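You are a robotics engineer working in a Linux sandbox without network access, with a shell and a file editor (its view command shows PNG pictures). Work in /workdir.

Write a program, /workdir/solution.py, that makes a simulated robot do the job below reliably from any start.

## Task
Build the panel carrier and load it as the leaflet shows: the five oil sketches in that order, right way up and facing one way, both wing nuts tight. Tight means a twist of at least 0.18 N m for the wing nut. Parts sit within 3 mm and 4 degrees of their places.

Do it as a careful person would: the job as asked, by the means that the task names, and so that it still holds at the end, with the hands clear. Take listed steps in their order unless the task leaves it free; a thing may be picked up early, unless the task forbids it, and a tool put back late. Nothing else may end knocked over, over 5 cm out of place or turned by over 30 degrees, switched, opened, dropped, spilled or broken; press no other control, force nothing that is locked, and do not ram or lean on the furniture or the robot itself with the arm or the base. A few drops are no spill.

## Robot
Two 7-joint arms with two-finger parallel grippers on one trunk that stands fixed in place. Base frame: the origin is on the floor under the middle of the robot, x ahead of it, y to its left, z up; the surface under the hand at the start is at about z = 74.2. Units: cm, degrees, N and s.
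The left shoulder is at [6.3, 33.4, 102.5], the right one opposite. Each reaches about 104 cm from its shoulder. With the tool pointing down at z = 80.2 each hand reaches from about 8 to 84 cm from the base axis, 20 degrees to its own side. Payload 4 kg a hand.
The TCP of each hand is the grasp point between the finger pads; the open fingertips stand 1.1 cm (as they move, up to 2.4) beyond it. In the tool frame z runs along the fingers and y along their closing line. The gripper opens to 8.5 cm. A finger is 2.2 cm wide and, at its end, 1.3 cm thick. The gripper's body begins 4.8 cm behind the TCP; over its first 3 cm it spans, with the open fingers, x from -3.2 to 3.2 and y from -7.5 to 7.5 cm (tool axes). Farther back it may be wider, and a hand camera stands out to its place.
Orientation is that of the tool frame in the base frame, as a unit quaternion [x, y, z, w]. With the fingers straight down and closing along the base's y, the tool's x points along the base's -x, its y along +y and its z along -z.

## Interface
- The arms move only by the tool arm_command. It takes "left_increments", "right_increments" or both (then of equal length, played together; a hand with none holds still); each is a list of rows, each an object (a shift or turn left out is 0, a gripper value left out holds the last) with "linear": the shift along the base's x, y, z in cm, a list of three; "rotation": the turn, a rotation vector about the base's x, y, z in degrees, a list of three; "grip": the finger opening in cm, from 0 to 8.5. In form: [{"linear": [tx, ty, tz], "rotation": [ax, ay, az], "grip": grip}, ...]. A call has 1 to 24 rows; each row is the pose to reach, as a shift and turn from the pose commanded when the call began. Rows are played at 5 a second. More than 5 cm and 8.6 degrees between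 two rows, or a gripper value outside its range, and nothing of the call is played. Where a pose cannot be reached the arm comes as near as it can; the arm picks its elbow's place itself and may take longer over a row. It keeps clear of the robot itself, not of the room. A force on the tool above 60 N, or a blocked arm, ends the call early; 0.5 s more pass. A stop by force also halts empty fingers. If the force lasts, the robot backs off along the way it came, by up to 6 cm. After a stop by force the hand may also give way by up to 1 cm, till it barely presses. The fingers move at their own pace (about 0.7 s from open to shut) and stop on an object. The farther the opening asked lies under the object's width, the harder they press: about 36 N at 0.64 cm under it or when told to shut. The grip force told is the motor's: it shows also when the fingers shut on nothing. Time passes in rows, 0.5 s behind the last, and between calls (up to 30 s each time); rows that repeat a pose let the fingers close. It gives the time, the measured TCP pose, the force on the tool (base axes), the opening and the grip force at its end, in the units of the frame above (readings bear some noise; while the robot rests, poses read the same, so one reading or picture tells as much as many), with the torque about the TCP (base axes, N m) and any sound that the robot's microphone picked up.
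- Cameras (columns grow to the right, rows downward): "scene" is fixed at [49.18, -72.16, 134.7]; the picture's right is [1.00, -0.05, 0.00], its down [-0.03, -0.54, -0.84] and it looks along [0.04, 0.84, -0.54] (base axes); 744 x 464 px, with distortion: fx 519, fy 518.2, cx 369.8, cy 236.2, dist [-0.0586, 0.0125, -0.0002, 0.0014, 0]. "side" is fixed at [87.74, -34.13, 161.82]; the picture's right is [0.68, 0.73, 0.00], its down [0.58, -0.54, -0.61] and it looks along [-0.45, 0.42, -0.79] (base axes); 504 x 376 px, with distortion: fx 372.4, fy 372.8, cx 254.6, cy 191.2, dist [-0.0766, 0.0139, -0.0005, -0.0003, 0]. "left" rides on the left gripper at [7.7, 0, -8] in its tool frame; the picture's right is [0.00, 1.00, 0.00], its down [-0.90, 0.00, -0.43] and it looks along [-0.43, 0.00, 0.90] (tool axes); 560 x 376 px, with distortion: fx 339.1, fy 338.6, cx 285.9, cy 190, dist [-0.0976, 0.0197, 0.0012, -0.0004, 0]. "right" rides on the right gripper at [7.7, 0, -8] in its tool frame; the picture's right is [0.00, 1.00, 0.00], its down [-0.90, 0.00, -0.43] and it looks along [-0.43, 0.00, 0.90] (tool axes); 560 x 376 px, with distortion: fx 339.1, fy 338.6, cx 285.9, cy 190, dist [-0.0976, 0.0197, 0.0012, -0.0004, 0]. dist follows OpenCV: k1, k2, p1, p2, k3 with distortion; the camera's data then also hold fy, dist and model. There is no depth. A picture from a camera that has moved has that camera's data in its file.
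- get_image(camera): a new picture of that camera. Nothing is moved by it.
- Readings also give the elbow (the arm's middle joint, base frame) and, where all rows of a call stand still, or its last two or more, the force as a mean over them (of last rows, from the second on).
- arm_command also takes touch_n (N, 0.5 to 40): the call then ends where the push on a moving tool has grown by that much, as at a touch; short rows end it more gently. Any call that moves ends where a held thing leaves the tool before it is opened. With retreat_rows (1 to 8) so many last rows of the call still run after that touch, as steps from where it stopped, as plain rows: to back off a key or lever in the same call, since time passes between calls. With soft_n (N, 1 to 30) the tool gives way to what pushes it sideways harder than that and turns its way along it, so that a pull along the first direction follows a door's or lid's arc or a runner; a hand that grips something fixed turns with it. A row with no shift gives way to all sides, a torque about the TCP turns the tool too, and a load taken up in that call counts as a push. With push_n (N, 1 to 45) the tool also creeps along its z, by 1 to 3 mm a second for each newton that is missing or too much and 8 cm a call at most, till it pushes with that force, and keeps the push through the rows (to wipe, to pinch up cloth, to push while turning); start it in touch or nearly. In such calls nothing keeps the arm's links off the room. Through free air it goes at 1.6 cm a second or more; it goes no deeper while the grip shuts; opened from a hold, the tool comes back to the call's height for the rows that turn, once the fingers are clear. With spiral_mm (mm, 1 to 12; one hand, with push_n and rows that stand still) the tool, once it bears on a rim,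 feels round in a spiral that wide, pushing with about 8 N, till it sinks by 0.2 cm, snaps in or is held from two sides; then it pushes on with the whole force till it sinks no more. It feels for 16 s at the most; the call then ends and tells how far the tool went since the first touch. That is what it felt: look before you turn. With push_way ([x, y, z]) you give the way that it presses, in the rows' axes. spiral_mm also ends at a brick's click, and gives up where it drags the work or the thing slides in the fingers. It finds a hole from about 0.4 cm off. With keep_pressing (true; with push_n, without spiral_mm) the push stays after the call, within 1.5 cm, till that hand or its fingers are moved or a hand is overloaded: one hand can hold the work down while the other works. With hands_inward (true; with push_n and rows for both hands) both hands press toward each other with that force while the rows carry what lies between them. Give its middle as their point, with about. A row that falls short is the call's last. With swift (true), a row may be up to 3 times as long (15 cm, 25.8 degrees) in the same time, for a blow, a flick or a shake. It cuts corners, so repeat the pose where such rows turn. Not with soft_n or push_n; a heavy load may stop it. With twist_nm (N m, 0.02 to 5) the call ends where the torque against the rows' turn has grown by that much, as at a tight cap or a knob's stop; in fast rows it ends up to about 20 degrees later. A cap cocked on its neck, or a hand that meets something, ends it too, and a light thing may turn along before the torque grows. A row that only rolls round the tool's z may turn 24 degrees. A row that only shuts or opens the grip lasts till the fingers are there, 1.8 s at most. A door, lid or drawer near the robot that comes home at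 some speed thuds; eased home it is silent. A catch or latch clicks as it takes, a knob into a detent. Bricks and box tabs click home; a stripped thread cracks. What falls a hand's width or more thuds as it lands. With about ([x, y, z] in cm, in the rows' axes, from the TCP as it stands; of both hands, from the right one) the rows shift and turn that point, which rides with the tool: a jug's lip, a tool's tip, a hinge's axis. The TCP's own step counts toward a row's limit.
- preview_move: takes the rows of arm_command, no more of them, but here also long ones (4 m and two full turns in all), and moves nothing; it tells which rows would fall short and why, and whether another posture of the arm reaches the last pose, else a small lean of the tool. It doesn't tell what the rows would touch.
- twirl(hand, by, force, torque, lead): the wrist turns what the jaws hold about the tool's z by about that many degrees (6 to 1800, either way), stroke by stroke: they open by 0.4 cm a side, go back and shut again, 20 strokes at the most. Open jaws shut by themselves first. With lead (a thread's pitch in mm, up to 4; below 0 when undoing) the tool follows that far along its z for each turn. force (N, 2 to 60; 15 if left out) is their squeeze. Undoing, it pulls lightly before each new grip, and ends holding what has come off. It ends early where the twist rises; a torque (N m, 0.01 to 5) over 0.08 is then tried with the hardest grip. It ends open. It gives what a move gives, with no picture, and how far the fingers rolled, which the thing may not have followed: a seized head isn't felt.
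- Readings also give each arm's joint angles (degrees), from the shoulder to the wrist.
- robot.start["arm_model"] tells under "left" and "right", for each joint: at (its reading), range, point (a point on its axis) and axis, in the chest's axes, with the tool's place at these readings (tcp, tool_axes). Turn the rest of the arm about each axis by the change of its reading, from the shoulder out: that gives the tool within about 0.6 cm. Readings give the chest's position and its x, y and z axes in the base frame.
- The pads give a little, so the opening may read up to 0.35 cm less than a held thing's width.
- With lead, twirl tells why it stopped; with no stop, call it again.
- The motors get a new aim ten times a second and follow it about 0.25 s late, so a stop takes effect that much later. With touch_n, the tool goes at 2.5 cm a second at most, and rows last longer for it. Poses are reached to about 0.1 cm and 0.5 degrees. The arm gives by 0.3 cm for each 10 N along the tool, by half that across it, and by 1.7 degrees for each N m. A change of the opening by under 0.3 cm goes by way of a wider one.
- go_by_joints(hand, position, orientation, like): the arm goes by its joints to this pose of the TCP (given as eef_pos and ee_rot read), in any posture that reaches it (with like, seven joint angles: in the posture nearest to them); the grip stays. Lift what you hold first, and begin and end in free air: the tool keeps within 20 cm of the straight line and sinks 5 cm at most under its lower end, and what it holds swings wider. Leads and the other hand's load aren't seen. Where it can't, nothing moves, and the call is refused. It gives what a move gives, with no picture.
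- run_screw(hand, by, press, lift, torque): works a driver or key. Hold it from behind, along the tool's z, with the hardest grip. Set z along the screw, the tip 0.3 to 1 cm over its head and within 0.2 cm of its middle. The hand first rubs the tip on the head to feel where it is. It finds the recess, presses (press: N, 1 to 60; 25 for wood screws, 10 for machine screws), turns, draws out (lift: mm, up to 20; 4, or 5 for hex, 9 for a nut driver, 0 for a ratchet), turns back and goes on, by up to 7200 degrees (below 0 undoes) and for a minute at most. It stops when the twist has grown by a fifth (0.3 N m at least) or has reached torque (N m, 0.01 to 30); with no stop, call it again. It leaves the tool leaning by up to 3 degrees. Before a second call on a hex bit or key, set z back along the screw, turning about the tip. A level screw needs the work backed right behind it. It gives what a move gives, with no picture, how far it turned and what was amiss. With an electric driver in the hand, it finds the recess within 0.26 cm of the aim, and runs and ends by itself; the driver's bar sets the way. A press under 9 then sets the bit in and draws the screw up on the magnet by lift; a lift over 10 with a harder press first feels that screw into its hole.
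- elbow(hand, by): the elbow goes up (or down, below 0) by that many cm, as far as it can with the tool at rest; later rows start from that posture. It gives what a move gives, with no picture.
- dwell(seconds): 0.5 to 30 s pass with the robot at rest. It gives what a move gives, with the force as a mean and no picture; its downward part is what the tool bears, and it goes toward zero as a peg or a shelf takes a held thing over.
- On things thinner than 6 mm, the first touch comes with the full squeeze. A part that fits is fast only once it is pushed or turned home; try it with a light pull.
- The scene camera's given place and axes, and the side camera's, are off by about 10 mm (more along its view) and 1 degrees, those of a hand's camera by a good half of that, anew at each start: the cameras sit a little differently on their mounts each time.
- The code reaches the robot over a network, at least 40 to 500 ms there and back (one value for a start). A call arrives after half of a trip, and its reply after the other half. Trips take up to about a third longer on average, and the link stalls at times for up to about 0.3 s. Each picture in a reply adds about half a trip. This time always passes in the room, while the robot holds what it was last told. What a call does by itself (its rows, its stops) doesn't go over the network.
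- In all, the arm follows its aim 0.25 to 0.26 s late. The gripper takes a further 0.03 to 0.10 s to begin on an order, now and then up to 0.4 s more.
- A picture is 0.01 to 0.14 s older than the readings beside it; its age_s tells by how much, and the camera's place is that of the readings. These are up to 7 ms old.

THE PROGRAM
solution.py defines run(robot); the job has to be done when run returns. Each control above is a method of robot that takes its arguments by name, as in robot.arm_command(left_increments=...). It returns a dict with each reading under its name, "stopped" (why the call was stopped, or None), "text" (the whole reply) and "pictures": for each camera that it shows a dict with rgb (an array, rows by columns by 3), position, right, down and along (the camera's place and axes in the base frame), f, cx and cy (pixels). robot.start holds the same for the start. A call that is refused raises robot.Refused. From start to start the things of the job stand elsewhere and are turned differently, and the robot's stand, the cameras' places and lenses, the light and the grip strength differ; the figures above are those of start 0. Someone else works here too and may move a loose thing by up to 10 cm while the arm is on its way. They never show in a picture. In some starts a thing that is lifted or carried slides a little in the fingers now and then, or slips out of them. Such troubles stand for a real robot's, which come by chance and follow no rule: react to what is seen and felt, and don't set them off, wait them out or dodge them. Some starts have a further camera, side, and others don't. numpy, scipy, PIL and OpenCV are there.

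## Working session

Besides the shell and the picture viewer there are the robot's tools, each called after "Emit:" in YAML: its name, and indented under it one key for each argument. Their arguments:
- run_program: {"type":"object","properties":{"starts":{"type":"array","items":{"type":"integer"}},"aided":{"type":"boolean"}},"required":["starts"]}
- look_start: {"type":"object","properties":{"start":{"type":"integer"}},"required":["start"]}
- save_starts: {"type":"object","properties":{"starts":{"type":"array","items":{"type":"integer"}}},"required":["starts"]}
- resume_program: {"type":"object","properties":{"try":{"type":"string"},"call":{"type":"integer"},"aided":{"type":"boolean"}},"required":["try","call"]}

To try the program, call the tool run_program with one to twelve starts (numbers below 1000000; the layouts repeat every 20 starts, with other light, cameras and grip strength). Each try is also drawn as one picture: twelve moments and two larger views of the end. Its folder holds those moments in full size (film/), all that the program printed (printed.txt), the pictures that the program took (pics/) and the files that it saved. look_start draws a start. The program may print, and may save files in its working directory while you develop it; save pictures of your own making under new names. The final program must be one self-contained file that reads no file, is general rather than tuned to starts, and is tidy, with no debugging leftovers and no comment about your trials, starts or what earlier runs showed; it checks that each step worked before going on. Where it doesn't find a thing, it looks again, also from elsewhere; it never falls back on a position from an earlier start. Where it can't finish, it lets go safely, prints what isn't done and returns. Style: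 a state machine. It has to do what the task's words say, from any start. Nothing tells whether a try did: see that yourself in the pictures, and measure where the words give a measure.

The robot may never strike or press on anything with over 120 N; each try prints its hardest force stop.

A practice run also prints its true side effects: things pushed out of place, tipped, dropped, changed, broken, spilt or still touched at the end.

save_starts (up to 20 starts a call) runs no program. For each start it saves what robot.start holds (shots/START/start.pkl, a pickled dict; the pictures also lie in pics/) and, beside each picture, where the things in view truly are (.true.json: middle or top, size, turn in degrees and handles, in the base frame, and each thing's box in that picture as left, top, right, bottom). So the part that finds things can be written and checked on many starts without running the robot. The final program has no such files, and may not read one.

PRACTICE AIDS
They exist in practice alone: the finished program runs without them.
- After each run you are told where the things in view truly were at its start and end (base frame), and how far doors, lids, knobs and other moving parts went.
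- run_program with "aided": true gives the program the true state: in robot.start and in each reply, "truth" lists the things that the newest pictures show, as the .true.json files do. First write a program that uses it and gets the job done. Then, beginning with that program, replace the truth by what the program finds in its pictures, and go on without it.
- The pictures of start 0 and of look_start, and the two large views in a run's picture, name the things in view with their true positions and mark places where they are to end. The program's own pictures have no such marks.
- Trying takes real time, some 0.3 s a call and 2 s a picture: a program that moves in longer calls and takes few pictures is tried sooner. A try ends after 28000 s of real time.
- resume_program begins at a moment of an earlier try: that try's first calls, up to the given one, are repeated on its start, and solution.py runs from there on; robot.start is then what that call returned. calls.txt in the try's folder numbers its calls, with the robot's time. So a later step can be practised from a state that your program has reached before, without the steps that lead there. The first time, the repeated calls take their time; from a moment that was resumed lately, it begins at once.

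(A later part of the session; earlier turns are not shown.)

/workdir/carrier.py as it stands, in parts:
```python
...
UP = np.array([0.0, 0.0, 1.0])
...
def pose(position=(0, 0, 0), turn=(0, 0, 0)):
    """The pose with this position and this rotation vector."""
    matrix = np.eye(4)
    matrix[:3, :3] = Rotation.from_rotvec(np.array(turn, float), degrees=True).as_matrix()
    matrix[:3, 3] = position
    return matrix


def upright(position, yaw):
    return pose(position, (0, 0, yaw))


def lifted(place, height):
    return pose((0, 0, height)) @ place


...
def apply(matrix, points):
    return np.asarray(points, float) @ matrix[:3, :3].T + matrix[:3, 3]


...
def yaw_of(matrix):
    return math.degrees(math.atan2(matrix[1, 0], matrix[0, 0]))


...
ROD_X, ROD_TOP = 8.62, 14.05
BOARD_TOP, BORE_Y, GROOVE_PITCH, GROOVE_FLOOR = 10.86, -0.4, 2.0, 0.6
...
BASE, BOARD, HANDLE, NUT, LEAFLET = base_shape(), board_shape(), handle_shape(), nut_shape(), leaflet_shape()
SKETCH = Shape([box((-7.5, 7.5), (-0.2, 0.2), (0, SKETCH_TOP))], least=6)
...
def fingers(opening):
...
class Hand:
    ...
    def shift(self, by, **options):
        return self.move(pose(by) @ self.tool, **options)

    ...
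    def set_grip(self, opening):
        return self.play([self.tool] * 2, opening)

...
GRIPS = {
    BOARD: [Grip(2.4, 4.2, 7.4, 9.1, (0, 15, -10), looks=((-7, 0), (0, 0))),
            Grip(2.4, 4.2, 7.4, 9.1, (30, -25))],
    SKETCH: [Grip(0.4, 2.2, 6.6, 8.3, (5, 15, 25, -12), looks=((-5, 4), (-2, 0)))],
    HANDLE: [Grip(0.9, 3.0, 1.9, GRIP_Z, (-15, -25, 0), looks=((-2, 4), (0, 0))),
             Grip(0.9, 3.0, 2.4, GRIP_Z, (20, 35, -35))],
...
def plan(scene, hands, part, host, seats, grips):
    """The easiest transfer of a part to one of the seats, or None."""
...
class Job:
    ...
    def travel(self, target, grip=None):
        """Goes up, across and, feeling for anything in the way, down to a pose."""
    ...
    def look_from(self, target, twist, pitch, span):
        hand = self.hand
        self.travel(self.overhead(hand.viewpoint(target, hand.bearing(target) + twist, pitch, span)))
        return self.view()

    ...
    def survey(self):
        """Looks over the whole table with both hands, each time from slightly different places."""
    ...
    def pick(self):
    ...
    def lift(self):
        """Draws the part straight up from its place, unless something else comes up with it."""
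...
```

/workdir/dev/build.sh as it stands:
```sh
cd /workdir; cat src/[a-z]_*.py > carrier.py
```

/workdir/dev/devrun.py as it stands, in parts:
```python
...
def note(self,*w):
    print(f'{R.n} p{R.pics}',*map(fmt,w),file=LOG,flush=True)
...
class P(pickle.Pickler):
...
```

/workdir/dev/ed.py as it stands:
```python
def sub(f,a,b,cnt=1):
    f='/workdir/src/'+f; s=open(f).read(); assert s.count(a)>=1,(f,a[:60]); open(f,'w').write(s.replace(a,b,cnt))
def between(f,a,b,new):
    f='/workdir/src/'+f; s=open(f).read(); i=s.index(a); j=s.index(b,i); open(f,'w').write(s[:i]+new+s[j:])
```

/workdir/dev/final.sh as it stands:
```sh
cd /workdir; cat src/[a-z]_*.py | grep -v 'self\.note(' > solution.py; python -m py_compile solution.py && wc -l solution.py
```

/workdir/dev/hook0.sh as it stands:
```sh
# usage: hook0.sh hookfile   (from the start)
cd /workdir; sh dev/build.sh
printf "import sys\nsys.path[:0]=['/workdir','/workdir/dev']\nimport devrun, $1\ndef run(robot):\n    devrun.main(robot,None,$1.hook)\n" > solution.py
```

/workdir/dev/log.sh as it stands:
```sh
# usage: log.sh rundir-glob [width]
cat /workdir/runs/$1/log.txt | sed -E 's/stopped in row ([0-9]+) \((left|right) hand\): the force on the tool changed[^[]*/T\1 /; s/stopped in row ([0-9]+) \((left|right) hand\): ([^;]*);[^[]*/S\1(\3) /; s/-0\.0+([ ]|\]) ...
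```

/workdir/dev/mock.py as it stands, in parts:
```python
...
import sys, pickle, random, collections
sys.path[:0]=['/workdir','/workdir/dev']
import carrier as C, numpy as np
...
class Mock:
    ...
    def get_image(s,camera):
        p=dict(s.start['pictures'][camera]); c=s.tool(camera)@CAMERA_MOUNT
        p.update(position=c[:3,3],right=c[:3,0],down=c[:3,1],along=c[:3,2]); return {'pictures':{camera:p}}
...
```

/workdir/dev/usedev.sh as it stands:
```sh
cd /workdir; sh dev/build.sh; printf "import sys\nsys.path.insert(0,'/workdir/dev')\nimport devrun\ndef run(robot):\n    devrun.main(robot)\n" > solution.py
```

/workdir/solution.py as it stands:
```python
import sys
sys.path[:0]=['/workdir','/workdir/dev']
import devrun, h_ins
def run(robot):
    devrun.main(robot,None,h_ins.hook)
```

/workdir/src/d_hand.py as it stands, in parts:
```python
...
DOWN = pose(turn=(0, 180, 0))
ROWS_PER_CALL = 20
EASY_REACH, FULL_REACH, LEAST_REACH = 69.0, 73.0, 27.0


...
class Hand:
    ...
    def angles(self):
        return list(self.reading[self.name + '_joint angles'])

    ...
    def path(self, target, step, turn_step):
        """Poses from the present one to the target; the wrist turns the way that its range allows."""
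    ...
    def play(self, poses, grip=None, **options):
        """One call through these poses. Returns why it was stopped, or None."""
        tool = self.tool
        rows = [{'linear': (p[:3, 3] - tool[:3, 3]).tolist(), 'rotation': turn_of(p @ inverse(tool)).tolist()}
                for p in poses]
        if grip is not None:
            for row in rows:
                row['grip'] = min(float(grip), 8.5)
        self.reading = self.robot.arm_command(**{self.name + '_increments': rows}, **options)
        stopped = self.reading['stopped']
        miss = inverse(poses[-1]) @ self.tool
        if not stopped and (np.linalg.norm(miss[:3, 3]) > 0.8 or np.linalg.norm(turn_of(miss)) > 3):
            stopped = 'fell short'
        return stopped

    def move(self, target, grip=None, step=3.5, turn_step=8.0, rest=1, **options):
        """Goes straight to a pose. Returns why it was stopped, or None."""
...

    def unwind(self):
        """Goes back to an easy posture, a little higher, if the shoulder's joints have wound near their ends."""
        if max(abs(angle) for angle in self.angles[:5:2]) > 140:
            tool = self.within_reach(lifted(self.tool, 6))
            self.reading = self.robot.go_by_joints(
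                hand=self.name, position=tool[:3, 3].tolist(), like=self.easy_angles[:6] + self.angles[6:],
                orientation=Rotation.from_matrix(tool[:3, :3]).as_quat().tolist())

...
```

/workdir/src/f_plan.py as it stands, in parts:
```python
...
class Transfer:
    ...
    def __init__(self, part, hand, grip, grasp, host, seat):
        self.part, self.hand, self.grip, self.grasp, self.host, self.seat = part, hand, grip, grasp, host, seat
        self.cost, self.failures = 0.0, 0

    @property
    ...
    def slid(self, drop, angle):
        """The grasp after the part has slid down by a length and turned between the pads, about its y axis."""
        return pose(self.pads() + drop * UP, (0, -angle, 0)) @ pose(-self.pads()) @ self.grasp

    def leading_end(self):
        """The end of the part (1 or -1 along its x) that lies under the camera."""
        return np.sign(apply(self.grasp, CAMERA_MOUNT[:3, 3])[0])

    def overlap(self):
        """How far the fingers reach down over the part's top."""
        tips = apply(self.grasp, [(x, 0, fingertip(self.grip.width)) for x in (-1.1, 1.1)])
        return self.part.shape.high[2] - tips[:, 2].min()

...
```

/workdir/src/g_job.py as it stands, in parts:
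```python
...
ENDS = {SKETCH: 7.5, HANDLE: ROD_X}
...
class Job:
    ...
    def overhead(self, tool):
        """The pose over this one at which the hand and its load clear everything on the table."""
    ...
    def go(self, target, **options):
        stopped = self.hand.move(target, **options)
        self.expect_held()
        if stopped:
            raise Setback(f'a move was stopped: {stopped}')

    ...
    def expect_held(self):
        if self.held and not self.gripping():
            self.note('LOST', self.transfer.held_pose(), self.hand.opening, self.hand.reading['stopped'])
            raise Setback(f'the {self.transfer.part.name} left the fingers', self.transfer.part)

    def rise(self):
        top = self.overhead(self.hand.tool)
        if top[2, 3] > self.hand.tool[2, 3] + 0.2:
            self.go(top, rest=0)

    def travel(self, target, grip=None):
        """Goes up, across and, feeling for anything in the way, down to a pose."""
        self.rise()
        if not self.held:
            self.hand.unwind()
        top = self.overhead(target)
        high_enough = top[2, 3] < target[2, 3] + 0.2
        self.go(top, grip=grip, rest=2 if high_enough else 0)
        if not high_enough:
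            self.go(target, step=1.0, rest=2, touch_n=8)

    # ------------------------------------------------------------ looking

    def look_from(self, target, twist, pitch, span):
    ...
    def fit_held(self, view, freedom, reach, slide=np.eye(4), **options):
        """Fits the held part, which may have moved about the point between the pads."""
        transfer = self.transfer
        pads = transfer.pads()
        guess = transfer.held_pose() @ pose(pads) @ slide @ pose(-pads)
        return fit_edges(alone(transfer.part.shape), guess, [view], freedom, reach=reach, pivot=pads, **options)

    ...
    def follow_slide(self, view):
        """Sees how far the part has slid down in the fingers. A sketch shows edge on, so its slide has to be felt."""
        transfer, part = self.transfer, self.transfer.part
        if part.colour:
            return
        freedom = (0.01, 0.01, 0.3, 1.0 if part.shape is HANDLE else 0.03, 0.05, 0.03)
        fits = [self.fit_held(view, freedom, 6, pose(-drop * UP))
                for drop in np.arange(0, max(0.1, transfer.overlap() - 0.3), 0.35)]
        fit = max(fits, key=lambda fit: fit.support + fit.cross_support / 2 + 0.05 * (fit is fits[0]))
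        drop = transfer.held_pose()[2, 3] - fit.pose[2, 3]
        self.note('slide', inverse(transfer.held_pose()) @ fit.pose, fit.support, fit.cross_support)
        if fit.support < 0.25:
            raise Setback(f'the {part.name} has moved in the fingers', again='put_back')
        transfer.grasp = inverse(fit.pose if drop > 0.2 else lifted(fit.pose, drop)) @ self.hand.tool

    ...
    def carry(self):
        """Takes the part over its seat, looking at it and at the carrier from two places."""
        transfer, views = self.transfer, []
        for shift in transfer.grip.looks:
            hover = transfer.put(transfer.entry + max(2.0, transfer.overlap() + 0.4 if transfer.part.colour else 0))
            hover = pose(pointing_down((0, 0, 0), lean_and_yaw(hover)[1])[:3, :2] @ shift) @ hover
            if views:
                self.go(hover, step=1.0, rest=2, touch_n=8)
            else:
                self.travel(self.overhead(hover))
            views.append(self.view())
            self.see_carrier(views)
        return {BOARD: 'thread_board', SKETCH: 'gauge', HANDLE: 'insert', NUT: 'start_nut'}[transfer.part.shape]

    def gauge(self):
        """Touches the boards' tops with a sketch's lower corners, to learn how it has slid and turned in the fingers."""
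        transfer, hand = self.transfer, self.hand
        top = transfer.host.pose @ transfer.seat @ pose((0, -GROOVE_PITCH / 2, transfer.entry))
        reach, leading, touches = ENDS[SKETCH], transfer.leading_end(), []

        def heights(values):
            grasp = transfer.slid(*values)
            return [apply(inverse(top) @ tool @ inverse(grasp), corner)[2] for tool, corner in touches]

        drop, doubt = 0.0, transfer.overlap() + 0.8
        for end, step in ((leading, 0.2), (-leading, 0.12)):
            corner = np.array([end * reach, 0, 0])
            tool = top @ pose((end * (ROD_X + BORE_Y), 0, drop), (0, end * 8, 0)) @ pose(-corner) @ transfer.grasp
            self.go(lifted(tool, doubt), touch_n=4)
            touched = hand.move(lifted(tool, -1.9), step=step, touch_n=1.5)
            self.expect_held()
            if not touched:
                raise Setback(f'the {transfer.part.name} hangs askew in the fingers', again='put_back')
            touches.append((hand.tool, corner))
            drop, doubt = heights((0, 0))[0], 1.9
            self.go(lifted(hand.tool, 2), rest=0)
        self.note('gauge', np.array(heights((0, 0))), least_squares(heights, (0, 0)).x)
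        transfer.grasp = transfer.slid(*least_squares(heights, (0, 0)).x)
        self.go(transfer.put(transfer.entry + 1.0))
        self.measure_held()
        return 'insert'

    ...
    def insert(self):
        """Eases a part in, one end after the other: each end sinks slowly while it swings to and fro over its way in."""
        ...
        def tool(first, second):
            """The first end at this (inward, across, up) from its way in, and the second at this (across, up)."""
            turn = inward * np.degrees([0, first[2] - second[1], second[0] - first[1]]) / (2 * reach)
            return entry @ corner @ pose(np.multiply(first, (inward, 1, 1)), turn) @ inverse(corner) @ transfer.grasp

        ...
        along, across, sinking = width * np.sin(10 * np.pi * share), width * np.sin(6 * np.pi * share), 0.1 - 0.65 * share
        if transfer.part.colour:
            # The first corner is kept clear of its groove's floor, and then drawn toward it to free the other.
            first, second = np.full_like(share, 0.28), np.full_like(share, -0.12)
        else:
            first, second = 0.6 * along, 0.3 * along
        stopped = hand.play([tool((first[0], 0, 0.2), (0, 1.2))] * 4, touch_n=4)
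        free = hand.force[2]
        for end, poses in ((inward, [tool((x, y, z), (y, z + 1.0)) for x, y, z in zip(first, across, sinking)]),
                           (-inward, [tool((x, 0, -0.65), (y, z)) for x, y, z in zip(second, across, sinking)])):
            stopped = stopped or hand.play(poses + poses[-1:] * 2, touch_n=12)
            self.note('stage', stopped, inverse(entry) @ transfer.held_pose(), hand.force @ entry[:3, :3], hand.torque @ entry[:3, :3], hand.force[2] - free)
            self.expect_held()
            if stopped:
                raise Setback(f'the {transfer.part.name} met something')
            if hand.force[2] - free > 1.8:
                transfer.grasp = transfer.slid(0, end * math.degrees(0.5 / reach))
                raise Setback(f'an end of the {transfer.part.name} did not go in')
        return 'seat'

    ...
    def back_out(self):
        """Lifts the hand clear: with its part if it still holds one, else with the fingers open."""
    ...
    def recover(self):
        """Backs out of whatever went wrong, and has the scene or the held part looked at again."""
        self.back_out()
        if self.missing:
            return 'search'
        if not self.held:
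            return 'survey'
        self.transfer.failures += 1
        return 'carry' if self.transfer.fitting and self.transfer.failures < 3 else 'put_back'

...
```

```bash
cd /workdir; cp -r src dev/src_v5; cat > /tmp/e.py <<'E'
import sys; sys.path.insert(0,'/workdir/dev')
from ed import *
sub('g_job.py',"SKETCH: 'gauge', HANDLE: 'insert'","SKETCH: 'gauge', HANDLE: 'gauge'")
between('g_job.py','    def gauge(self):','        def heights(values):','''    def gauge(self):
        """Touches a board's top or a rod with each end of the part, to learn how it has slid and turned in the fingers."""
        transfer, hand = self.transfer, self.hand
        rest_x, rest_y = (ROD_X + BORE_Y, -GROOVE_PITCH / 2) if transfer.part.colour else (ROD_X, 0)
        top = transfer.host.pose @ transfer.seat @ pose((0, rest_y, transfer.entry))
        reach, leading, touches = ENDS[SKETCH], transfer.leading_end(), []

''')
sub('g_job.py',"pose((end * (ROD_X + BORE_Y), 0, drop), (0, end * 8, 0))","pose((end * rest_x, 0, drop), (0, end * 8, 0))")
sub('g_job.py',"""                transfer.grasp = transfer.slid(0, end * math.degrees(0.5 / reach))
""","")
sub('g_job.py',"""        for end, poses in ((inward, [tool((x, y, z), (y, z + 1.0)) for x, y, z in zip(first, across, sinking)]),
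                           (-inward, [tool((x, 0, -0.65), (y, z)) for x, y, z in zip(second, across, sinking)])):""","""        for poses in ([tool((x, y, z), (y, z + 1.0)) for x, y, z in zip(first, across, sinking)],
                      [tool((x, 0, -0.65), (y, z)) for x, y, z in zip(second, across, sinking)]):""")
between('g_job.py',"        fits = [self.fit_held(view, freedom, 6, pose(-drop * UP))","        fit = max(fits","""        deepest = transfer.overlap() - 0.3
        drops = [0.0, *np.arange(0.35, deepest, 0.35), *np.arange(-0.35, transfer.overlap() - transfer.full_overlap, -0.35)]
        fits = [self.fit_held(view, freedom, 6, pose(-drop * UP)) for drop in drops]
""")
sub('g_job.py',"fit.pose if drop > 0.2 else","fit.pose if abs(drop) > 0.2 else")
sub('f_plan.py',"        self.cost, self.failures = 0.0, 0\n","        self.cost, self.failures, self.full_overlap = 0.0, 0, self.overlap()\n")
sub('g_job.py',"""        self.rise()
        if not self.held:
            self.hand.unwind()
        top = self.overhead(target)
        high_enough = top[2, 3] < target[2, 3] + 0.2
        self.go(top, grip=grip, rest=2 if high_enough else 0)
""","""        self.rise()
        self.hand.unwind(165 if self.held else 140)
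        top = self.overhead(target)
        high_enough = top[2, 3] < target[2, 3] + 0.2
        if self.hand.move(top, grip=grip, rest=2 if high_enough else 0):
            self.expect_held()
            self.rise()
            self.hand.unwind(140)
            self.go(top, grip=grip, rest=2)
        self.expect_held()
""")
sub('d_hand.py','''    def unwind(self):
        """Goes back to an easy posture, a little higher, if the shoulder's joints have wound near their ends."""
        if max(abs(angle) for angle in self.angles[:5:2]) > 140:''','''    def unwind(self, limit):
        """Goes back to an easy posture, a little higher, if one of the arm's rolling joints has wound past the limit."""
        if max(abs(angle) for angle in self.angles[:5:2]) > limit:''')
E
python /tmp/e.py; sh dev/usedev.sh; cd dev; timeout 300 python -u mock.py 0.06 5 | tail -5; timeout 200 python -u mock.py 0.0 3 | tail -3
```

```text
pick: the red is not where it was
pick: the handle is not where it was
pick: the nut is not where it was
The carrier is built and loaded, and both nuts are tight.
5 438 {'survey': 1, 'choose': 18, 'pick': 17, 'lift': 13, 'carry': 14, 'recover': 8, 'search': 8, 'thread_board': 3, 'seat': 9, 'release': 8, 'check': 8, 'gauge': 7, 'insert': 7, 'start_nut': 2, 'straddle': 4, 'stroke': 12, 'finish': 1}
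pick: the red faces the other way
The carrier is built and loaded, and both nuts are tight.
3 362 {'survey': 1, 'choose': 17, 'pick': 16, 'lift': 11, 'carry': 10, 'thread_board': 2, 'seat': 8, 'release': 9, 'check': 8, 'gauge': 6, 'insert': 6, 'start_nut': 2, 'straddle': 4, 'stroke': 12, 'set_down': 1, 'finish': 1}
```

```bash
cd /workdir; cat > /tmp/e.py <<'E'
import sys; sys.path.insert(0,'/workdir/dev')
from ed import *
sub('g_job.py',"""        if self.hand.move(top, grip=grip, rest=2 if high_enough else 0):
            self.expect_held()
            self.rise()
            self.hand.unwind(140)
            self.go(top, grip=grip, rest=2)
        self.expect_held()
""","""        stopped = self.hand.move(top, grip=grip, rest=2 if high_enough else 0)
        if stopped == FELL_SHORT:
            self.rise()
            self.hand.unwind(140)
            stopped = self.hand.move(top, grip=grip, rest=2)
        self.expect_arrival(stopped)
""")
sub('g_job.py',"""        stopped = self.hand.move(target, **options)
        self.expect_held()
""","""        self.expect_arrival(self.hand.move(target, **options))

    def expect_arrival(self, stopped):
        self.expect_held()
""")
sub('d_hand.py',"stopped = 'fell short'","stopped = FELL_SHORT")
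sub('d_hand.py',"ROWS_PER_CALL = 20\n","ROWS_PER_CALL = 20\nFELL_SHORT = 'fell short'\n")
E
python /tmp/e.py; sh dev/usedev.sh; cd dev; timeout 300 python -u mock.py 0.06 5 | tail -2
```

```text
The carrier is built and loaded, and both nuts are tight.
5 438 {'survey': 1, 'choose': 18, 'pick': 17, 'lift': 13, 'carry': 14, 'recover': 8, 'search': 8, 'thread_board': 3, 'seat': 9, 'release': 8, 'check': 8, 'gauge': 7, 'insert': 7, 'start_nut': 2, 'straddle': 4, 'stroke': 12, 'finish': 1}
```

Emit:
run_program:
  starts: [28,29]
  aided: true

```text
start 28: the program ran to its end; ended at 1190 s after 541 calls; force stops 0; side effects: none; picture: runs/036_start28/film.png
truly, at the start (base frame, cm): carrier base middle [48.1, -9.4, 81.3], turned -87.0 degrees; grooved end board middle [44.4, 10.6, 79.6], turned 88.0 degrees; grooved end board middle [44.8, 26.5, 79.6], turned -71.0 degrees; purple oil sketch middle [46.9, -31.7, 79.8], turned -78.0 degrees; blue oil sketch middle [57.9, -29.3, 79.8], turned -78.0 degrees; green oil sketch middle [41.4, -32.9, 79.8], turned -78.0 degrees; yellow oil sketch middle [63.3, -28.1, 79.8], turned -78.0 degrees; red oil sketch middle [52.4, -30.5, 79.8], turned -78.0 degrees; carrying handle middle [58.6, 8.4, 76.7], turned 89.0 degrees; wing nut middle [63.7, -0.1, 75.3], turned -137.0 degrees; wing nut middle [61.2, -11.0, 75.3], turned 117.0 degrees; slotted drying stand middle [52.4, -30.5, 75.4], turned -78.0 degrees; leaflet middle [85.0, -7.8, 87.5], turned -98.0 degrees
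truly, at the end (base frame, cm): carrier base middle [47.8, -9.4, 81.3], turned -90.0 degrees; grooved end board middle [47.8, -17.6, 80.9], turned -89.0 degrees; grooved end board middle [47.7, -1.3, 80.9], turned 90.0 degrees; purple oil sketch middle [43.8, -9.5, 81.0], turned 90.0 degrees; blue oil sketch middle [45.8, -9.5, 81.0], turned 90.0 degrees; green oil sketch middle [47.8, -9.5, 81.0], turned 90.0 degrees; yellow oil sketch middle [49.7, -9.5, 81.0], turned 90.0 degrees; red oil sketch middle [51.8, -9.4, 81.0], turned 90.0 degrees; carrying handle middle [47.8, -9.5, 88.9], turned 90.0 degrees; wing nut middle [47.8, -0.8, 88.7], turned -153.0 degrees; wing nut middle [47.9, -18.0, 88.7], turned -95.0 degrees
The carrier is built and loaded, and both nuts are tight.

start 29: the program ran to its end; ended at 1041 s after 515 calls; force stops 0; side effects: none; picture: runs/036_start29/film.png
truly, at the start (base frame, cm): carrier base middle [44.8, -2.8, 81.3], turned -85.0 degrees; grooved end board middle [52.7, 23.2, 79.6], turned 83.0 degrees; grooved end board middle [41.1, 32.4, 79.6], turned -101.0 degrees; purple oil sketch middle [46.9, -29.3, 79.8], turned -91.0 degrees; blue oil sketch middle [58.1, -29.5, 79.8], turned -91.0 degrees; green oil sketch middle [41.3, -29.2, 79.8], turned -91.0 degrees; yellow oil sketch middle [63.7, -29.6, 79.8], turned -91.0 degrees; red oil sketch middle [52.5, -29.4, 79.8], turned -91.0 degrees; carrying handle middle [67.0, 17.3, 76.7], turned 92.0 degrees; wing nut middle [57.8, 5.0, 75.3], turned -108.0 degrees; wing nut middle [60.3, -2.1, 75.3], turned 50.0 degrees; slotted drying stand middle [52.5, -29.4, 75.4], turned -91.0 degrees
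truly, at the end (base frame, cm): carrier base middle [45.1, -2.8, 81.3], turned -86.0 degrees; grooved end board middle [44.7, 5.4, 80.9], turned 94.0 degrees; grooved end board middle [45.7, -10.9, 80.9], turned -87.0 degrees; purple oil sketch middle [49.1, -2.5, 81.0], turned -86.0 degrees; blue oil sketch middle [47.1, -2.7, 81.0], turned -86.0 degrees; green oil sketch middle [45.1, -2.7, 81.0], turned -86.0 degrees; yellow oil sketch middle [43.2, -2.8, 81.0], turned -87.0 degrees; red oil sketch middle [41.2, -3.0, 81.0], turned -86.0 degrees; carrying handle middle [45.1, -2.8, 88.9], turned 94.0 degrees; wing nut middle [44.6, 5.8, 88.7], turned 11.0 degrees; wing nut middle [45.6, -11.4, 88.7], turned 74.0 degrees
The carrier is built and loaded, and both nuts are tight.
```

```bash
cd /workdir; for s in 28 29; do sh dev/log.sh 036_start$s 170 | grep -E 'SETBACK|LOST|gauge |== end|FELL'| grep -v '== gauge'; done; sh dev/final.sh
```

```text
114 p32 gauge [0.12 0.09] [0.11 0.16]
152 p40 gauge [ 0.09 -0.  ] [0.04 0.41]
191 p48 gauge [0.17 0.09] [0.13 0.37]
226 p55 gauge [0.08 0.09] [ 0.08 -0.04]
264 p63 gauge [0.09 0.08] [0.09 0.01]
303 p71 gauge [-0.    0.02] [0.01 0.08]
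541 p90 == end t=1190 real=856
108 p32 gauge [0.06 0.05] [ 0.05 -0.04]
141 p39 gauge [0.14 0.1 ] [ 0.12 -0.16]
173 p46 gauge [0.15 0.11] [ 0.13 -0.18]
207 p53 gauge [0.08 0.05] [ 0.07 -0.15]
243 p61 gauge [0.08 0.06] [ 0.07 -0.1 ]
279 p68 gauge [0.02 0.03] [0.02 0.05]
515 p86 == end t=1041 real=781
1751 solution.py
```

Emit:
run_program:
  starts: [30,31,32,33]

```text
start 30: the program ran to its end; ended at 1344 s after 559 calls; force stops 0; side effects: none; picture: runs/037_start30/film.png
truly, at the start (base frame, cm): carrier base middle [48.1, -17.0, 81.3], turned -42.0 degrees; grooved end board middle [44.2, 0.4, 79.6], turned 116.0 degrees; grooved end board middle [46.5, 14.4, 79.6], turned -82.0 degrees; purple oil sketch middle [46.6, -41.1, 79.8], turned -93.0 degrees; blue oil sketch middle [57.8, -41.6, 79.8], turned -93.0 degrees; green oil sketch middle [41.0, -40.8, 79.8], turned -93.0 degrees; yellow oil sketch middle [63.4, -41.9, 79.8], turned -93.0 degrees; red oil sketch middle [52.2, -41.3, 79.8], turned -93.0 degrees; carrying handle middle [62.2, 23.3, 76.7], turned -75.0 degrees; wing nut middle [59.7, 0.4, 75.3], turned -39.0 degrees; wing nut middle [63.6, -22.2, 75.3], turned 131.0 degrees; slotted drying stand middle [52.2, -41.3, 75.4], turned -93.0 degrees
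truly, at the end (base frame, cm): carrier base middle [48.2, -17.0, 81.3], turned -45.0 degrees; grooved end board middle [42.4, -11.2, 80.9], turned 135.0 degrees; grooved end board middle [54.0, -22.8, 80.9], turned -45.0 degrees; purple oil sketch middle [51.0, -14.2, 81.0], turned -45.0 degrees; blue oil sketch middle [49.5, -15.5, 81.0], turned -45.0 degrees; green oil sketch middle [48.2, -17.0, 81.0], turned -45.0 degrees; yellow oil sketch middle [46.7, -18.3, 81.0], turned -45.0 degrees; red oil sketch middle [45.4, -19.8, 81.0], turned -45.0 degrees; carrying handle middle [48.1, -17.1, 88.9], turned -45.0 degrees; wing nut middle [42.1, -10.9, 88.7], turned 6.0 degrees; wing nut middle [54.2, -23.1, 88.7], turned 79.0 degrees; slotted drying stand middle [52.1, -41.3, 75.4], turned -93.0 degrees
start_nut: the nut missed the rod
The carrier is built and loaded, and both nuts are tight.

start 31: the program crashed; ended at 1706 s after 671 calls; force stops 0; side effects: none; picture: runs/037_start31/film.png
truly, at the start (base frame, cm): carrier base middle [51.4, -9.1, 81.3], turned -66.0 degrees; grooved end board middle [54.8, 16.9, 79.6], turned 80.0 degrees; grooved end board middle [47.1, 23.3, 79.6], turned -92.0 degrees; purple oil sketch middle [50.6, -30.6, 79.8], turned -90.0 degrees; blue oil sketch middle [61.8, -30.5, 79.8], turned -90.0 degrees; green oil sketch middle [45.0, -30.6, 79.8], turned -90.0 degrees; yellow oil sketch middle [67.4, -30.5, 79.8], turned -90.0 degrees; red oil sketch middle [56.2, -30.6, 79.8], turned -90.0 degrees; carrying handle middle [50.0, 30.6, 76.7], turned 11.0 degrees; wing nut middle [71.2, 3.3, 75.3], turned -7.0 degrees; wing nut middle [65.4, -5.6, 75.3], turned -63.0 degrees; slotted drying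 stand middle [56.2, -30.6, 75.4], turned -90.0 degrees
truly, at the end (base frame, cm): carrier base middle [51.6, -8.5, 81.3], turned -65.0 degrees; grooved end board middle [48.2, -1.1, 80.9], turned 116.0 degrees; grooved end board middle [55.2, -15.8, 81.0], turned -65.0 degrees; purple oil sketch middle [55.2, -6.7, 81.0], turned -65.0 degrees; blue oil sketch middle [53.4, -7.6, 81.0], turned -65.0 degrees; green oil sketch middle [51.6, -8.4, 81.0], turned -65.0 degrees; yellow oil sketch middle [49.8, -9.3, 81.0], turned -65.0 degrees; red oil sketch middle [48.0, -10.1, 81.0], turned -65.0 degrees; carrying handle middle [51.7, -8.5, 88.9], turned -65.0 degrees; wing nut middle [47.9, -0.7, 88.7], turned -151.0 degrees; wing nut middle [60.0, -5.4, 75.3], turned -63.0 degrees
pick: the nut is not where it was
choose: no way was found to fit the nut
choose: no way was found to fit the nut
choose: no way was found to fit the nut
choose: no way was found to fit the nut
choose: no way was found to fit the nut
choose: no way was found to fit the nut
choose: no way was found to fit the nut
choose: no way was found to fit the nut
choose: no way was found to fit the nut
Traceback (most recent call last):
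  File "solution.py", line 1751, in run
    Job(robot).run()
    ~~~~~~~~~~~~~~^^
  File "solution.py", line 1208, in run
    state = getattr(self, state)()
  File "solution.py", line 1736, in give_up
    if self.put_back() == 'set_down':
       ~~~~~~~~~~~~~^^
  File "solution.py", line 1732, in put_back
    self.transfer.host, self.transfer.seat = self.scene.table, self.transfer.part.pose
                                                               ^^^^^^^^^^^^^^^^^^
AttributeError: 'NoneType' object has no attribute 'part'

start 32: the program ran to its end; ended at 1022 s after 512 calls; force stops 0; side effects: none; picture: runs/037_start32/film.png
truly, at the start (base frame, cm): carrier base middle [32.1, -5.1, 81.3], turned -178.0 degrees; grooved end board middle [29.9, 10.7, 79.6], turned 66.0 degrees; grooved end board middle [27.1, 25.9, 79.6], turned -62.0 degrees; purple oil sketch middle [39.2, -36.5, 79.8], turned -74.0 degrees; blue oil sketch middle [50.0, -33.5, 79.8], turned -74.0 degrees; green oil sketch middle [33.8, -38.0, 79.8], turned -74.0 degrees; yellow oil sketch middle [55.4, -32.0, 79.8], turned -74.0 degrees; red oil sketch middle [44.6, -35.0, 79.8], turned -74.0 degrees; carrying handle middle [42.7, 15.4, 76.7], turned -92.0 degrees; wing nut middle [49.7, 4.7, 75.3], turned 134.0 degrees; wing nut middle [34.3, -18.5, 75.3], turned 82.0 degrees; leaflet middle [67.9, 13.9, 87.5], turned -99.0 degrees; slotted drying stand middle [44.6, -35.0, 75.4], turned -74.0 degrees
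truly, at the end (base frame, cm): carrier base middle [32.3, -5.1, 81.3], turned -178.0 degrees; grooved end board middle [24.1, -5.3, 80.9], turned -178.0 degrees; grooved end board middle [40.4, -4.7, 80.9], turned 2.0 degrees; purple oil sketch middle [32.1, -1.1, 81.0], turned 2.0 degrees; blue oil sketch middle [32.1, -3.1, 81.0], turned 2.0 degrees; green oil sketch middle [32.2, -5.0, 81.0], turned 2.0 degrees; yellow oil sketch middle [32.3, -7.1, 81.0], turned 2.0 degrees; red oil sketch middle [32.4, -9.0, 81.0], turned 2.0 degrees; carrying handle middle [32.3, -5.1, 88.9], turned -178.0 degrees; wing nut middle [23.7, -5.4, 88.7], turned 176.0 degrees; wing nut middle [40.9, -4.8, 88.7], turned -161.0 degrees; slotted drying stand middle [44.6, -35.0, 75.4], turned -74.0 degrees
The carrier is built and loaded, and both nuts are tight.

start 33: the program ran to its end; ended at 812 s after 314 calls; force stops 0; side effects: none; picture: runs/037_start33/film.png
truly, at the start (base frame, cm): carrier base middle [36.2, 5.3, 81.3], turned -167.0 degrees; grooved end board middle [39.7, 18.9, 79.6], turned 92.0 degrees; grooved end board middle [33.9, 42.9, 79.6], turned -67.0 degrees; purple oil sketch middle [38.6, -17.2, 79.8], turned -110.0 degrees; blue oil sketch middle [49.1, -21.1, 79.8], turned -110.0 degrees; green oil sketch middle [33.4, -15.3, 79.8], turned -110.0 degrees; yellow oil sketch middle [54.4, -23.1, 79.8], turned -110.0 degrees; red oil sketch middle [43.9, -19.2, 79.8], turned -110.0 degrees; carrying handle middle [47.4, 37.9, 76.7], turned 98.0 degrees; wing nut middle [51.8, 0.9, 75.3], turned 26.0 degrees; wing nut middle [58.2, 0.6, 75.3], turned 143.0 degrees; slotted drying stand middle [43.9, -19.2, 75.4],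 turned -110.0 degrees; leaflet middle [74.7, 8.0, 87.5], turned -85.0 degrees
truly, at the end (base frame, cm): carrier base middle [36.2, 5.3, 81.3], turned -166.0 degrees; grooved end board middle [44.1, 7.3, 81.0], turned 13.0 degrees; grooved end board middle [36.1, 53.7, 75.4], turned -174.0 degrees; purple oil sketch middle [38.6, -17.2, 79.8], turned -110.0 degrees; blue oil sketch middle [49.1, -21.1, 79.8], turned -110.0 degrees; green oil sketch middle [33.4, -15.3, 79.8], turned -110.0 degrees; yellow oil sketch middle [54.4, -23.1, 79.8], turned -110.0 degrees; red oil sketch middle [43.9, -19.2, 79.8], turned -110.0 degrees; carrying handle middle [47.4, 37.9, 76.7], turned 98.0 degrees; wing nut middle [51.8, 0.9, 75.3], turned 26.0 degrees; wing nut middle [58.2, 0.6, 75.3], turned 143.0 degrees
carry: the board left the fingers
survey: not found: board
survey: not found: board
survey: not found: board
survey: not found: board
survey: not found: board
survey: not found: board
survey: not found: board
survey: not found: board
Not done: board not fitted, handle not fitted, red not fitted, yellow not fitted, green not fitted, blue not fitted, purple not fitted, nut not fitted, nut not fitted
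```

View /workdir/runs/037_start31/film.png

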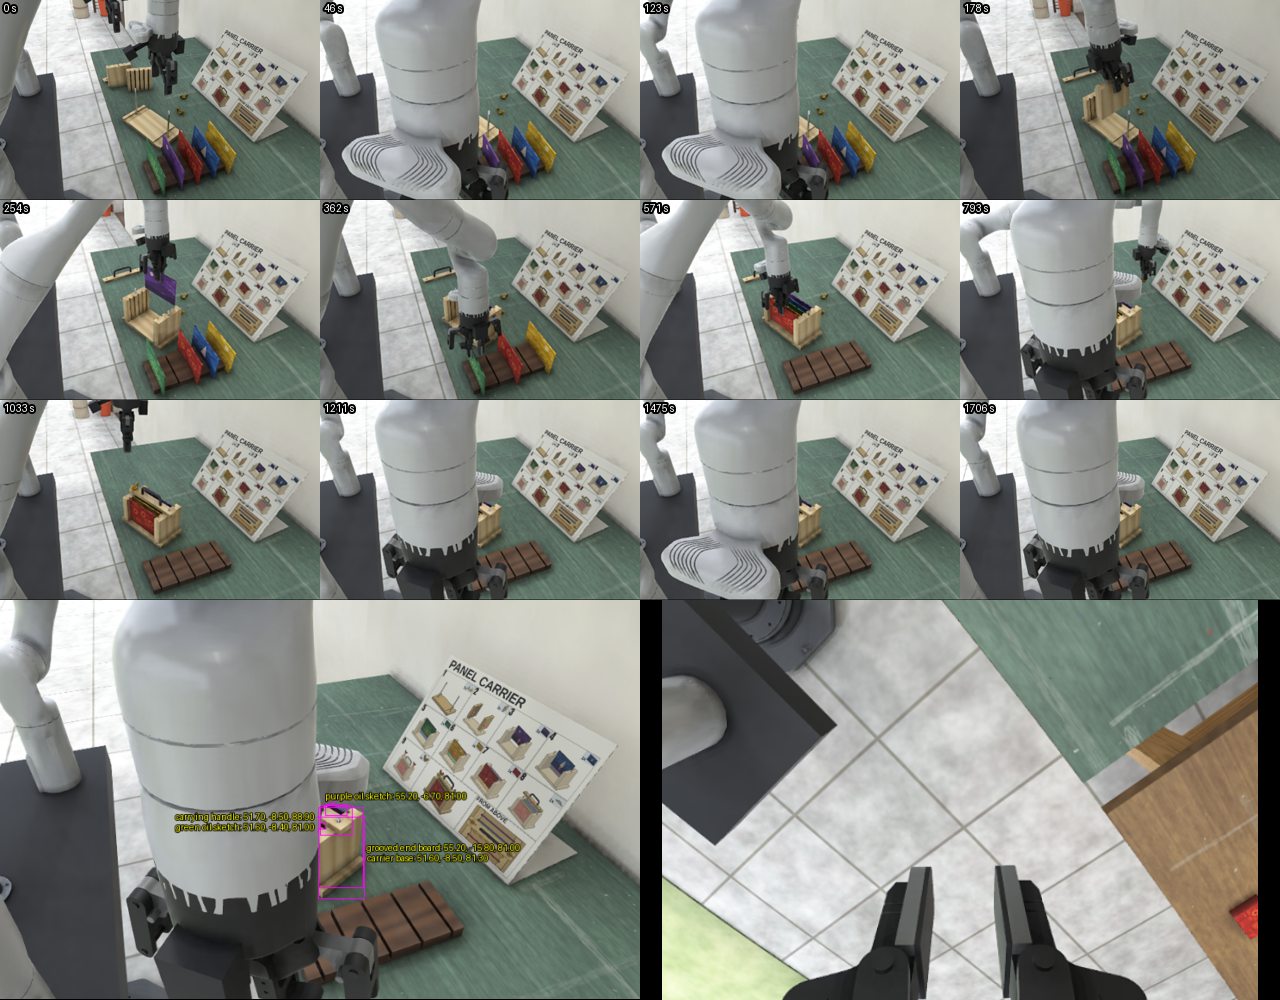

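View /workdir/runs/037_start33/film.png

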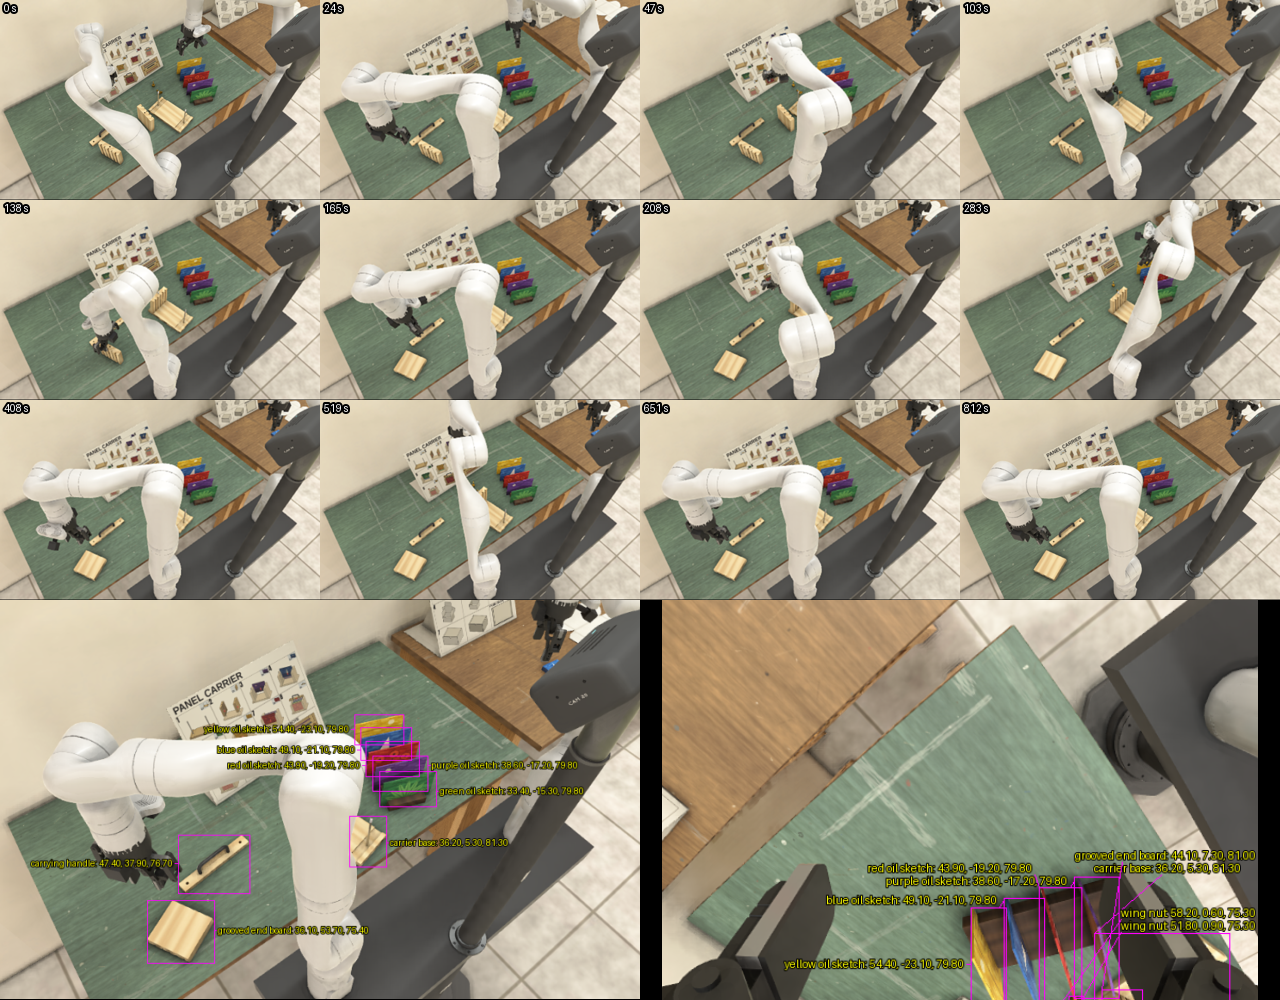

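```bash
cd /workdir; cat > /tmp/e.py <<'E'
import sys; sys.path.insert(0,'/workdir/dev')
from ed import *
sub('g_job.py',"""        self.back_out()
        self.transfer.host, self.transfer.seat = self.scene.table, self.transfer.part.pose
        return 'set_down' if self.held else 'survey'
""","""        self.back_out()
        if not self.held:
            return 'survey'
        self.transfer.host, self.transfer.seat = self.scene.table, self.transfer.part.pose
        return 'set_down'
""")
E
python /tmp/e.py; head -c 1500 runs/036_start28/truth.jsonl; echo; cat dev/plan1.py | head -40; cat dev/lost.py; ls runs/037_start33 runs/037_start33/pics | head -30; head -5 runs/037_start33/calls.txt
```

```text
[3, 1, [{"name": "carrier base", "centre": [48.1, -9.4, 81.3], "size": [21.6, 11.6, 14.1], "yaw": -87.0, "tilt": 0, "foot_top_z": [74.2, 88.3]}, {"name": "grooved end board", "centre": [44.4, 10.6, 79.6], "size": [2.4, 11.2, 10.9], "yaw": 88.0, "tilt": 0, "foot_top_z": [74.2, 85.1]}, {"name": "grooved end board", "centre": [44.8, 26.5, 79.6], "size": [2.4, 11.2, 10.9], "yaw": -71.0, "tilt": 0, "foot_top_z": [74.2, 85.1]}, {"name": "purple oil sketch", "centre": [46.9, -31.7, 79.8], "size": [15.0, 0.4, 10.0], "yaw": -78.0, "tilt": 0, "foot_top_z": [74.8, 84.8]}, {"name": "blue oil sketch", "centre": [57.9, -29.3, 79.8], "size": [15.0, 0.4, 10.0], "yaw": -78.0, "tilt": 0, "foot_top_z": [74.8, 84.8]}, {"name": "green oil sketch", "centre": [41.4, -32.9, 79.8], "size": [15.0, 0.4, 10.0], "yaw": -78.0, "tilt": 0, "foot_top_z": [74.8, 84.8]}, {"name": "yellow oil sketch", "centre": [63.3, -28.1, 79.8], "size": [15.0, 0.4, 10.0], "yaw": -78.0, "tilt": 0, "foot_top_z": [74.8, 84.8]}, {"name": "red oil sketch", "centre": [52.4, -30.5, 79.8], "size": [15.0, 0.4, 10.0], "yaw": -78.0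, "tilt": 0, "foot_top_z": [74.8, 84.8]}, {"name": "carrying handle", "centre": [58.6, 8.4, 76.7], "size": [20.8, 3.0, 5.1], "yaw": 89.0, "tilt": 0, "foot_top_z": [74.2, 79.3]}, {"name": "wing nut", "centre": [63.7, -0.1, 75.3], "size": [3.7, 1.7, 2.3], "yaw": -137.0, "tilt": 0, "foot_top_z": [74.2, 76.5]}, {"name": "wing nut", "centre": [61.2, -11.0, 75.3], "size": [3.7, 1.7, 2.3], "yaw": 117.0, "tilt": 0, "
from find1 import *
import pickle
ORDER=('purple','blue','green','yellow','red')
class R: pass
def mk(i):
    r=R(); r.start=pickle.load(open(f'/workdir/shots/{i}/start.pkl','rb')); hands=[Hand(r,n) for n in('right','left')]
    sc=Scene(74.2); sc.order=ORDER; sc.base.pose=tr(i,'carrier base')[0]; sc.handle.pose=tr(i,'carrying handle')[0]
    for t,p in zip(sc.boards+sc.nuts,tr(i,'grooved end board')+tr(i,'wing nut')): t.pose=p
    for c in ORDER: sc.sketches[c].pose=tr(i,c+' oil sketch')[0]
    sc.place_stand()
    L=tr(i,'leaflet')
    sc.leaflet.pose=L[0]@pose((0,-9.5,0)) if L else upright((sc.base.pose[0,3]+28,0,74.2),-90)
    if sc.base.pose[:3,1]@sc.sketches['red'].pose[:3,1]<0: sc.base.pose=sc.base.pose@HALF_TURN
    return sc,hands
def go(sc,hands):
    out=[]
    while parts:=next_parts(sc):
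        t=plan_fitting(sc,hands,parts) or plan_relay(sc,hands,parts[0])
        if t is None: out.append(parts[0].name.upper()+' NONE'); break
        room=sc.room(t.grip.hand_shape,t.take(),t.part)
        out.append(('' if t.fitting else f'RELAY{GRIPS[t.part.shape].index(t.grip)} {distance(t.seat,t.part.pose):.0f}cm ')+f"{t.part.name[:2]}{t.hand.name[0].upper()} {t.cost:.0f}"+(f" p{180-tilt_of(t.grasp):.0f}" if tilt_of(t.grasp)<179 else '')+(f" r{room:.1f}" if room<1.5 else ''))
        t.part.pose=t.host.pose@t.seat
        if t.fitting: sc.carrier.append(t.part)
    return out
if __name__=='__main__':
  for i in (list(map(int,sys.argv[1:])) or range(20)):
    t=time.time(); print(i,' | '.join(go(*mk(i))),round(time.time()-t),flush=True)
from lv import *
import re
N={'board':'end board','handle':'handle','nut':'wing nut'}
for d in sorted(glob.glob('/workdir/runs/0*_*')):
    if not os.path.exists(d+'/log.txt') or d.split('/')[-1]<(sys.argv[1] if len(sys.argv)>1 else '0'): continue
    T=[json.loads(l) for l in open(d+'/truth.jsonl')] if os.path.exists(d+'/truth.jsonl') else []
    part=None; last=None
    for l in open(d+'/log.txt'):
        w=l.split()
        if len(w)>3 and w[2]=='transfer': part=w[3]
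        if len(w)>3 and w[2]=='==' : last=w[3]
        if len(w)>3 and w[2]=='LOST':
            p=int(w[1][1:]); out=None
            for n,q,t in T:
                if q>p:
                    o=[x for x in t if N.get(part,part) in x['name']]
                    if o and (out is None or len(o)>=len(out)): out=o
                    if q>p+4: break
            print(d.split('/')[-1],part,last,w[0],' '.join(w[3:6]),'->',[(x['centre'],x.get('yaw'),x.get('tilt')) for x in out or []])
runs/037_start33:
calls.txt
film
film.png
pics
printed.txt
solution.py

runs/037_start33/pics:
000_left.json
000_left.png
000_right.json
000_right.png
000_scene.json
000_scene.png
000_side.json
000_side.png
004_right.json
004_right.png
006_right.json
006_right.png
009_right.json
009_right.png
011_right.json
011_right.png
014_right.json
014_right.png
016_right.json
016_right.png
019_right.json
1 4.5 s arm_command
2 6.1 s arm_command
3 6.2 s get_image
4 9.4 s arm_command
5 9.6 s get_image
```

```bash
cd /workdir; cat > dev/hx.py <<'E'
"""helpers for hooks"""
from carrier import *
import devrun
def step(job,s):
    try: return getattr(job,s)()
    except Setback as z:
        job.note('SETBACK',s,z); job.missing=z.thing; return z.again or 'recover'
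def truth(job,key):
    tr=job.robot.get_image(camera=job.hand.name)['truth']
    return [(x['centre'],x['yaw'],x['tilt']) for x in tr if key in x['name']]
def save(job,name):
    for h in job.hands: h.reading={k:v for k,v in h.reading.items() if k!='pictures'}
    devrun.P(open(f's{devrun.R.n:04d}_{name}.pkl','wb')).dump((job,name,devrun.R.n)); job.note('== saved',name)
def fetch(job,part):
    sc=job.scene
    job.transfer=t=plan(sc,job.hands,part,sc.table,[part.pose],GRIPS[part.shape][:1])
    job.pick(); job.lift(); return t
def drop_at(job,place,height=0.5):
    t=job.transfer; low=apply(place,t.part.shape.corners)[:,2].min()
    place=lifted(place,job.scene.table_z+height-low)
    job.travel(place@t.grasp); job.holder=None; job.hand.set_grip(8.5)
    job.hand.move(job.hand.tool@pose((0,0,-7))); job.hand.shift((0,0,8)); t.part.pose=place
E
cat > dev/h_a.py <<'E'
from hx import *
def hook(job,state):
    sc=job.scene; job.survey(); save(job,'surveyed')
    b=max(sc.boards,key=lambda b:b.pose[1,3]); t=fetch(job,b)
    drop_at(job,upright((50,38,0),yaw_of(b.pose))@pose(turn=(25*np.sign(b.pose[0,1]),0,0)))
    job.look_from((50,38,75),180,-15,38); job.note('board',truth(job,'end board'))
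    g=sc.sketches['green']; t=fetch(job,g)
    drop_at(job,upright((62,22,0),yaw_of(g.pose))@pose(turn=(25*np.sign(g.pose[0,1]),0,0)))
    job.look_from((60,22,75),180,-15,38); job.note('green',truth(job,'green'))
    save(job,'flat')
E
sh dev/hook0.sh h_a
```

```text
(no output)
```

Emit:
run_program:
  starts: [28]
  aided: true

```text
start 28: the program ran to its end; ended at 170 s after 69 calls; force stops 0; side effects: none; picture: runs/038_start28/film.png
truly, at the start (base frame, cm): carrier base middle [48.1, -9.4, 81.3], turned -87.0 degrees; grooved end board middle [44.4, 10.6, 79.6], turned 88.0 degrees; grooved end board middle [44.8, 26.5, 79.6], turned -71.0 degrees; purple oil sketch middle [46.9, -31.7, 79.8], turned -78.0 degrees; blue oil sketch middle [57.9, -29.3, 79.8], turned -78.0 degrees; green oil sketch middle [41.4, -32.9, 79.8], turned -78.0 degrees; yellow oil sketch middle [63.3, -28.1, 79.8], turned -78.0 degrees; red oil sketch middle [52.4, -30.5, 79.8], turned -78.0 degrees; carrying handle middle [58.6, 8.4, 76.7], turned 89.0 degrees; wing nut middle [63.7, -0.1, 75.3], turned -137.0 degrees; wing nut middle [61.2, -11.0, 75.3], turned 117.0 degrees; slotted drying stand middle [52.4, -30.5, 75.4], turned -78.0 degrees; leaflet middle [85.0, -7.8, 87.5], turned -98.0 degrees
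truly, at the end (base frame, cm): carrier base middle [48.1, -9.4, 81.3], turned -87.0 degrees; grooved end board middle [44.4, 10.6, 79.6], turned 88.0 degrees; grooved end board middle [47.7, 44.2, 75.4], turned -70.0 degrees; purple oil sketch middle [46.9, -31.7, 79.8], turned -78.0 degrees; blue oil sketch middle [57.9, -29.3, 79.8], turned -78.0 degrees; green oil sketch middle [58.8, 21.4, 75.3], turned -72.0 degrees; yellow oil sketch middle [63.3, -28.1, 79.8], turned -78.0 degrees; red oil sketch middle [52.4, -30.5, 79.8], turned -78.0 degrees; carrying handle middle [58.6, 8.4, 76.7], turned 89.0 degrees; wing nut middle [63.7, -0.1, 75.3], turned -137.0 degrees; wing nut middle [61.2, -11.0, 75.3], turned 117.0 degrees; leaflet middle [85.0, -7.8, 87.5], turned -98.0 degrees
```

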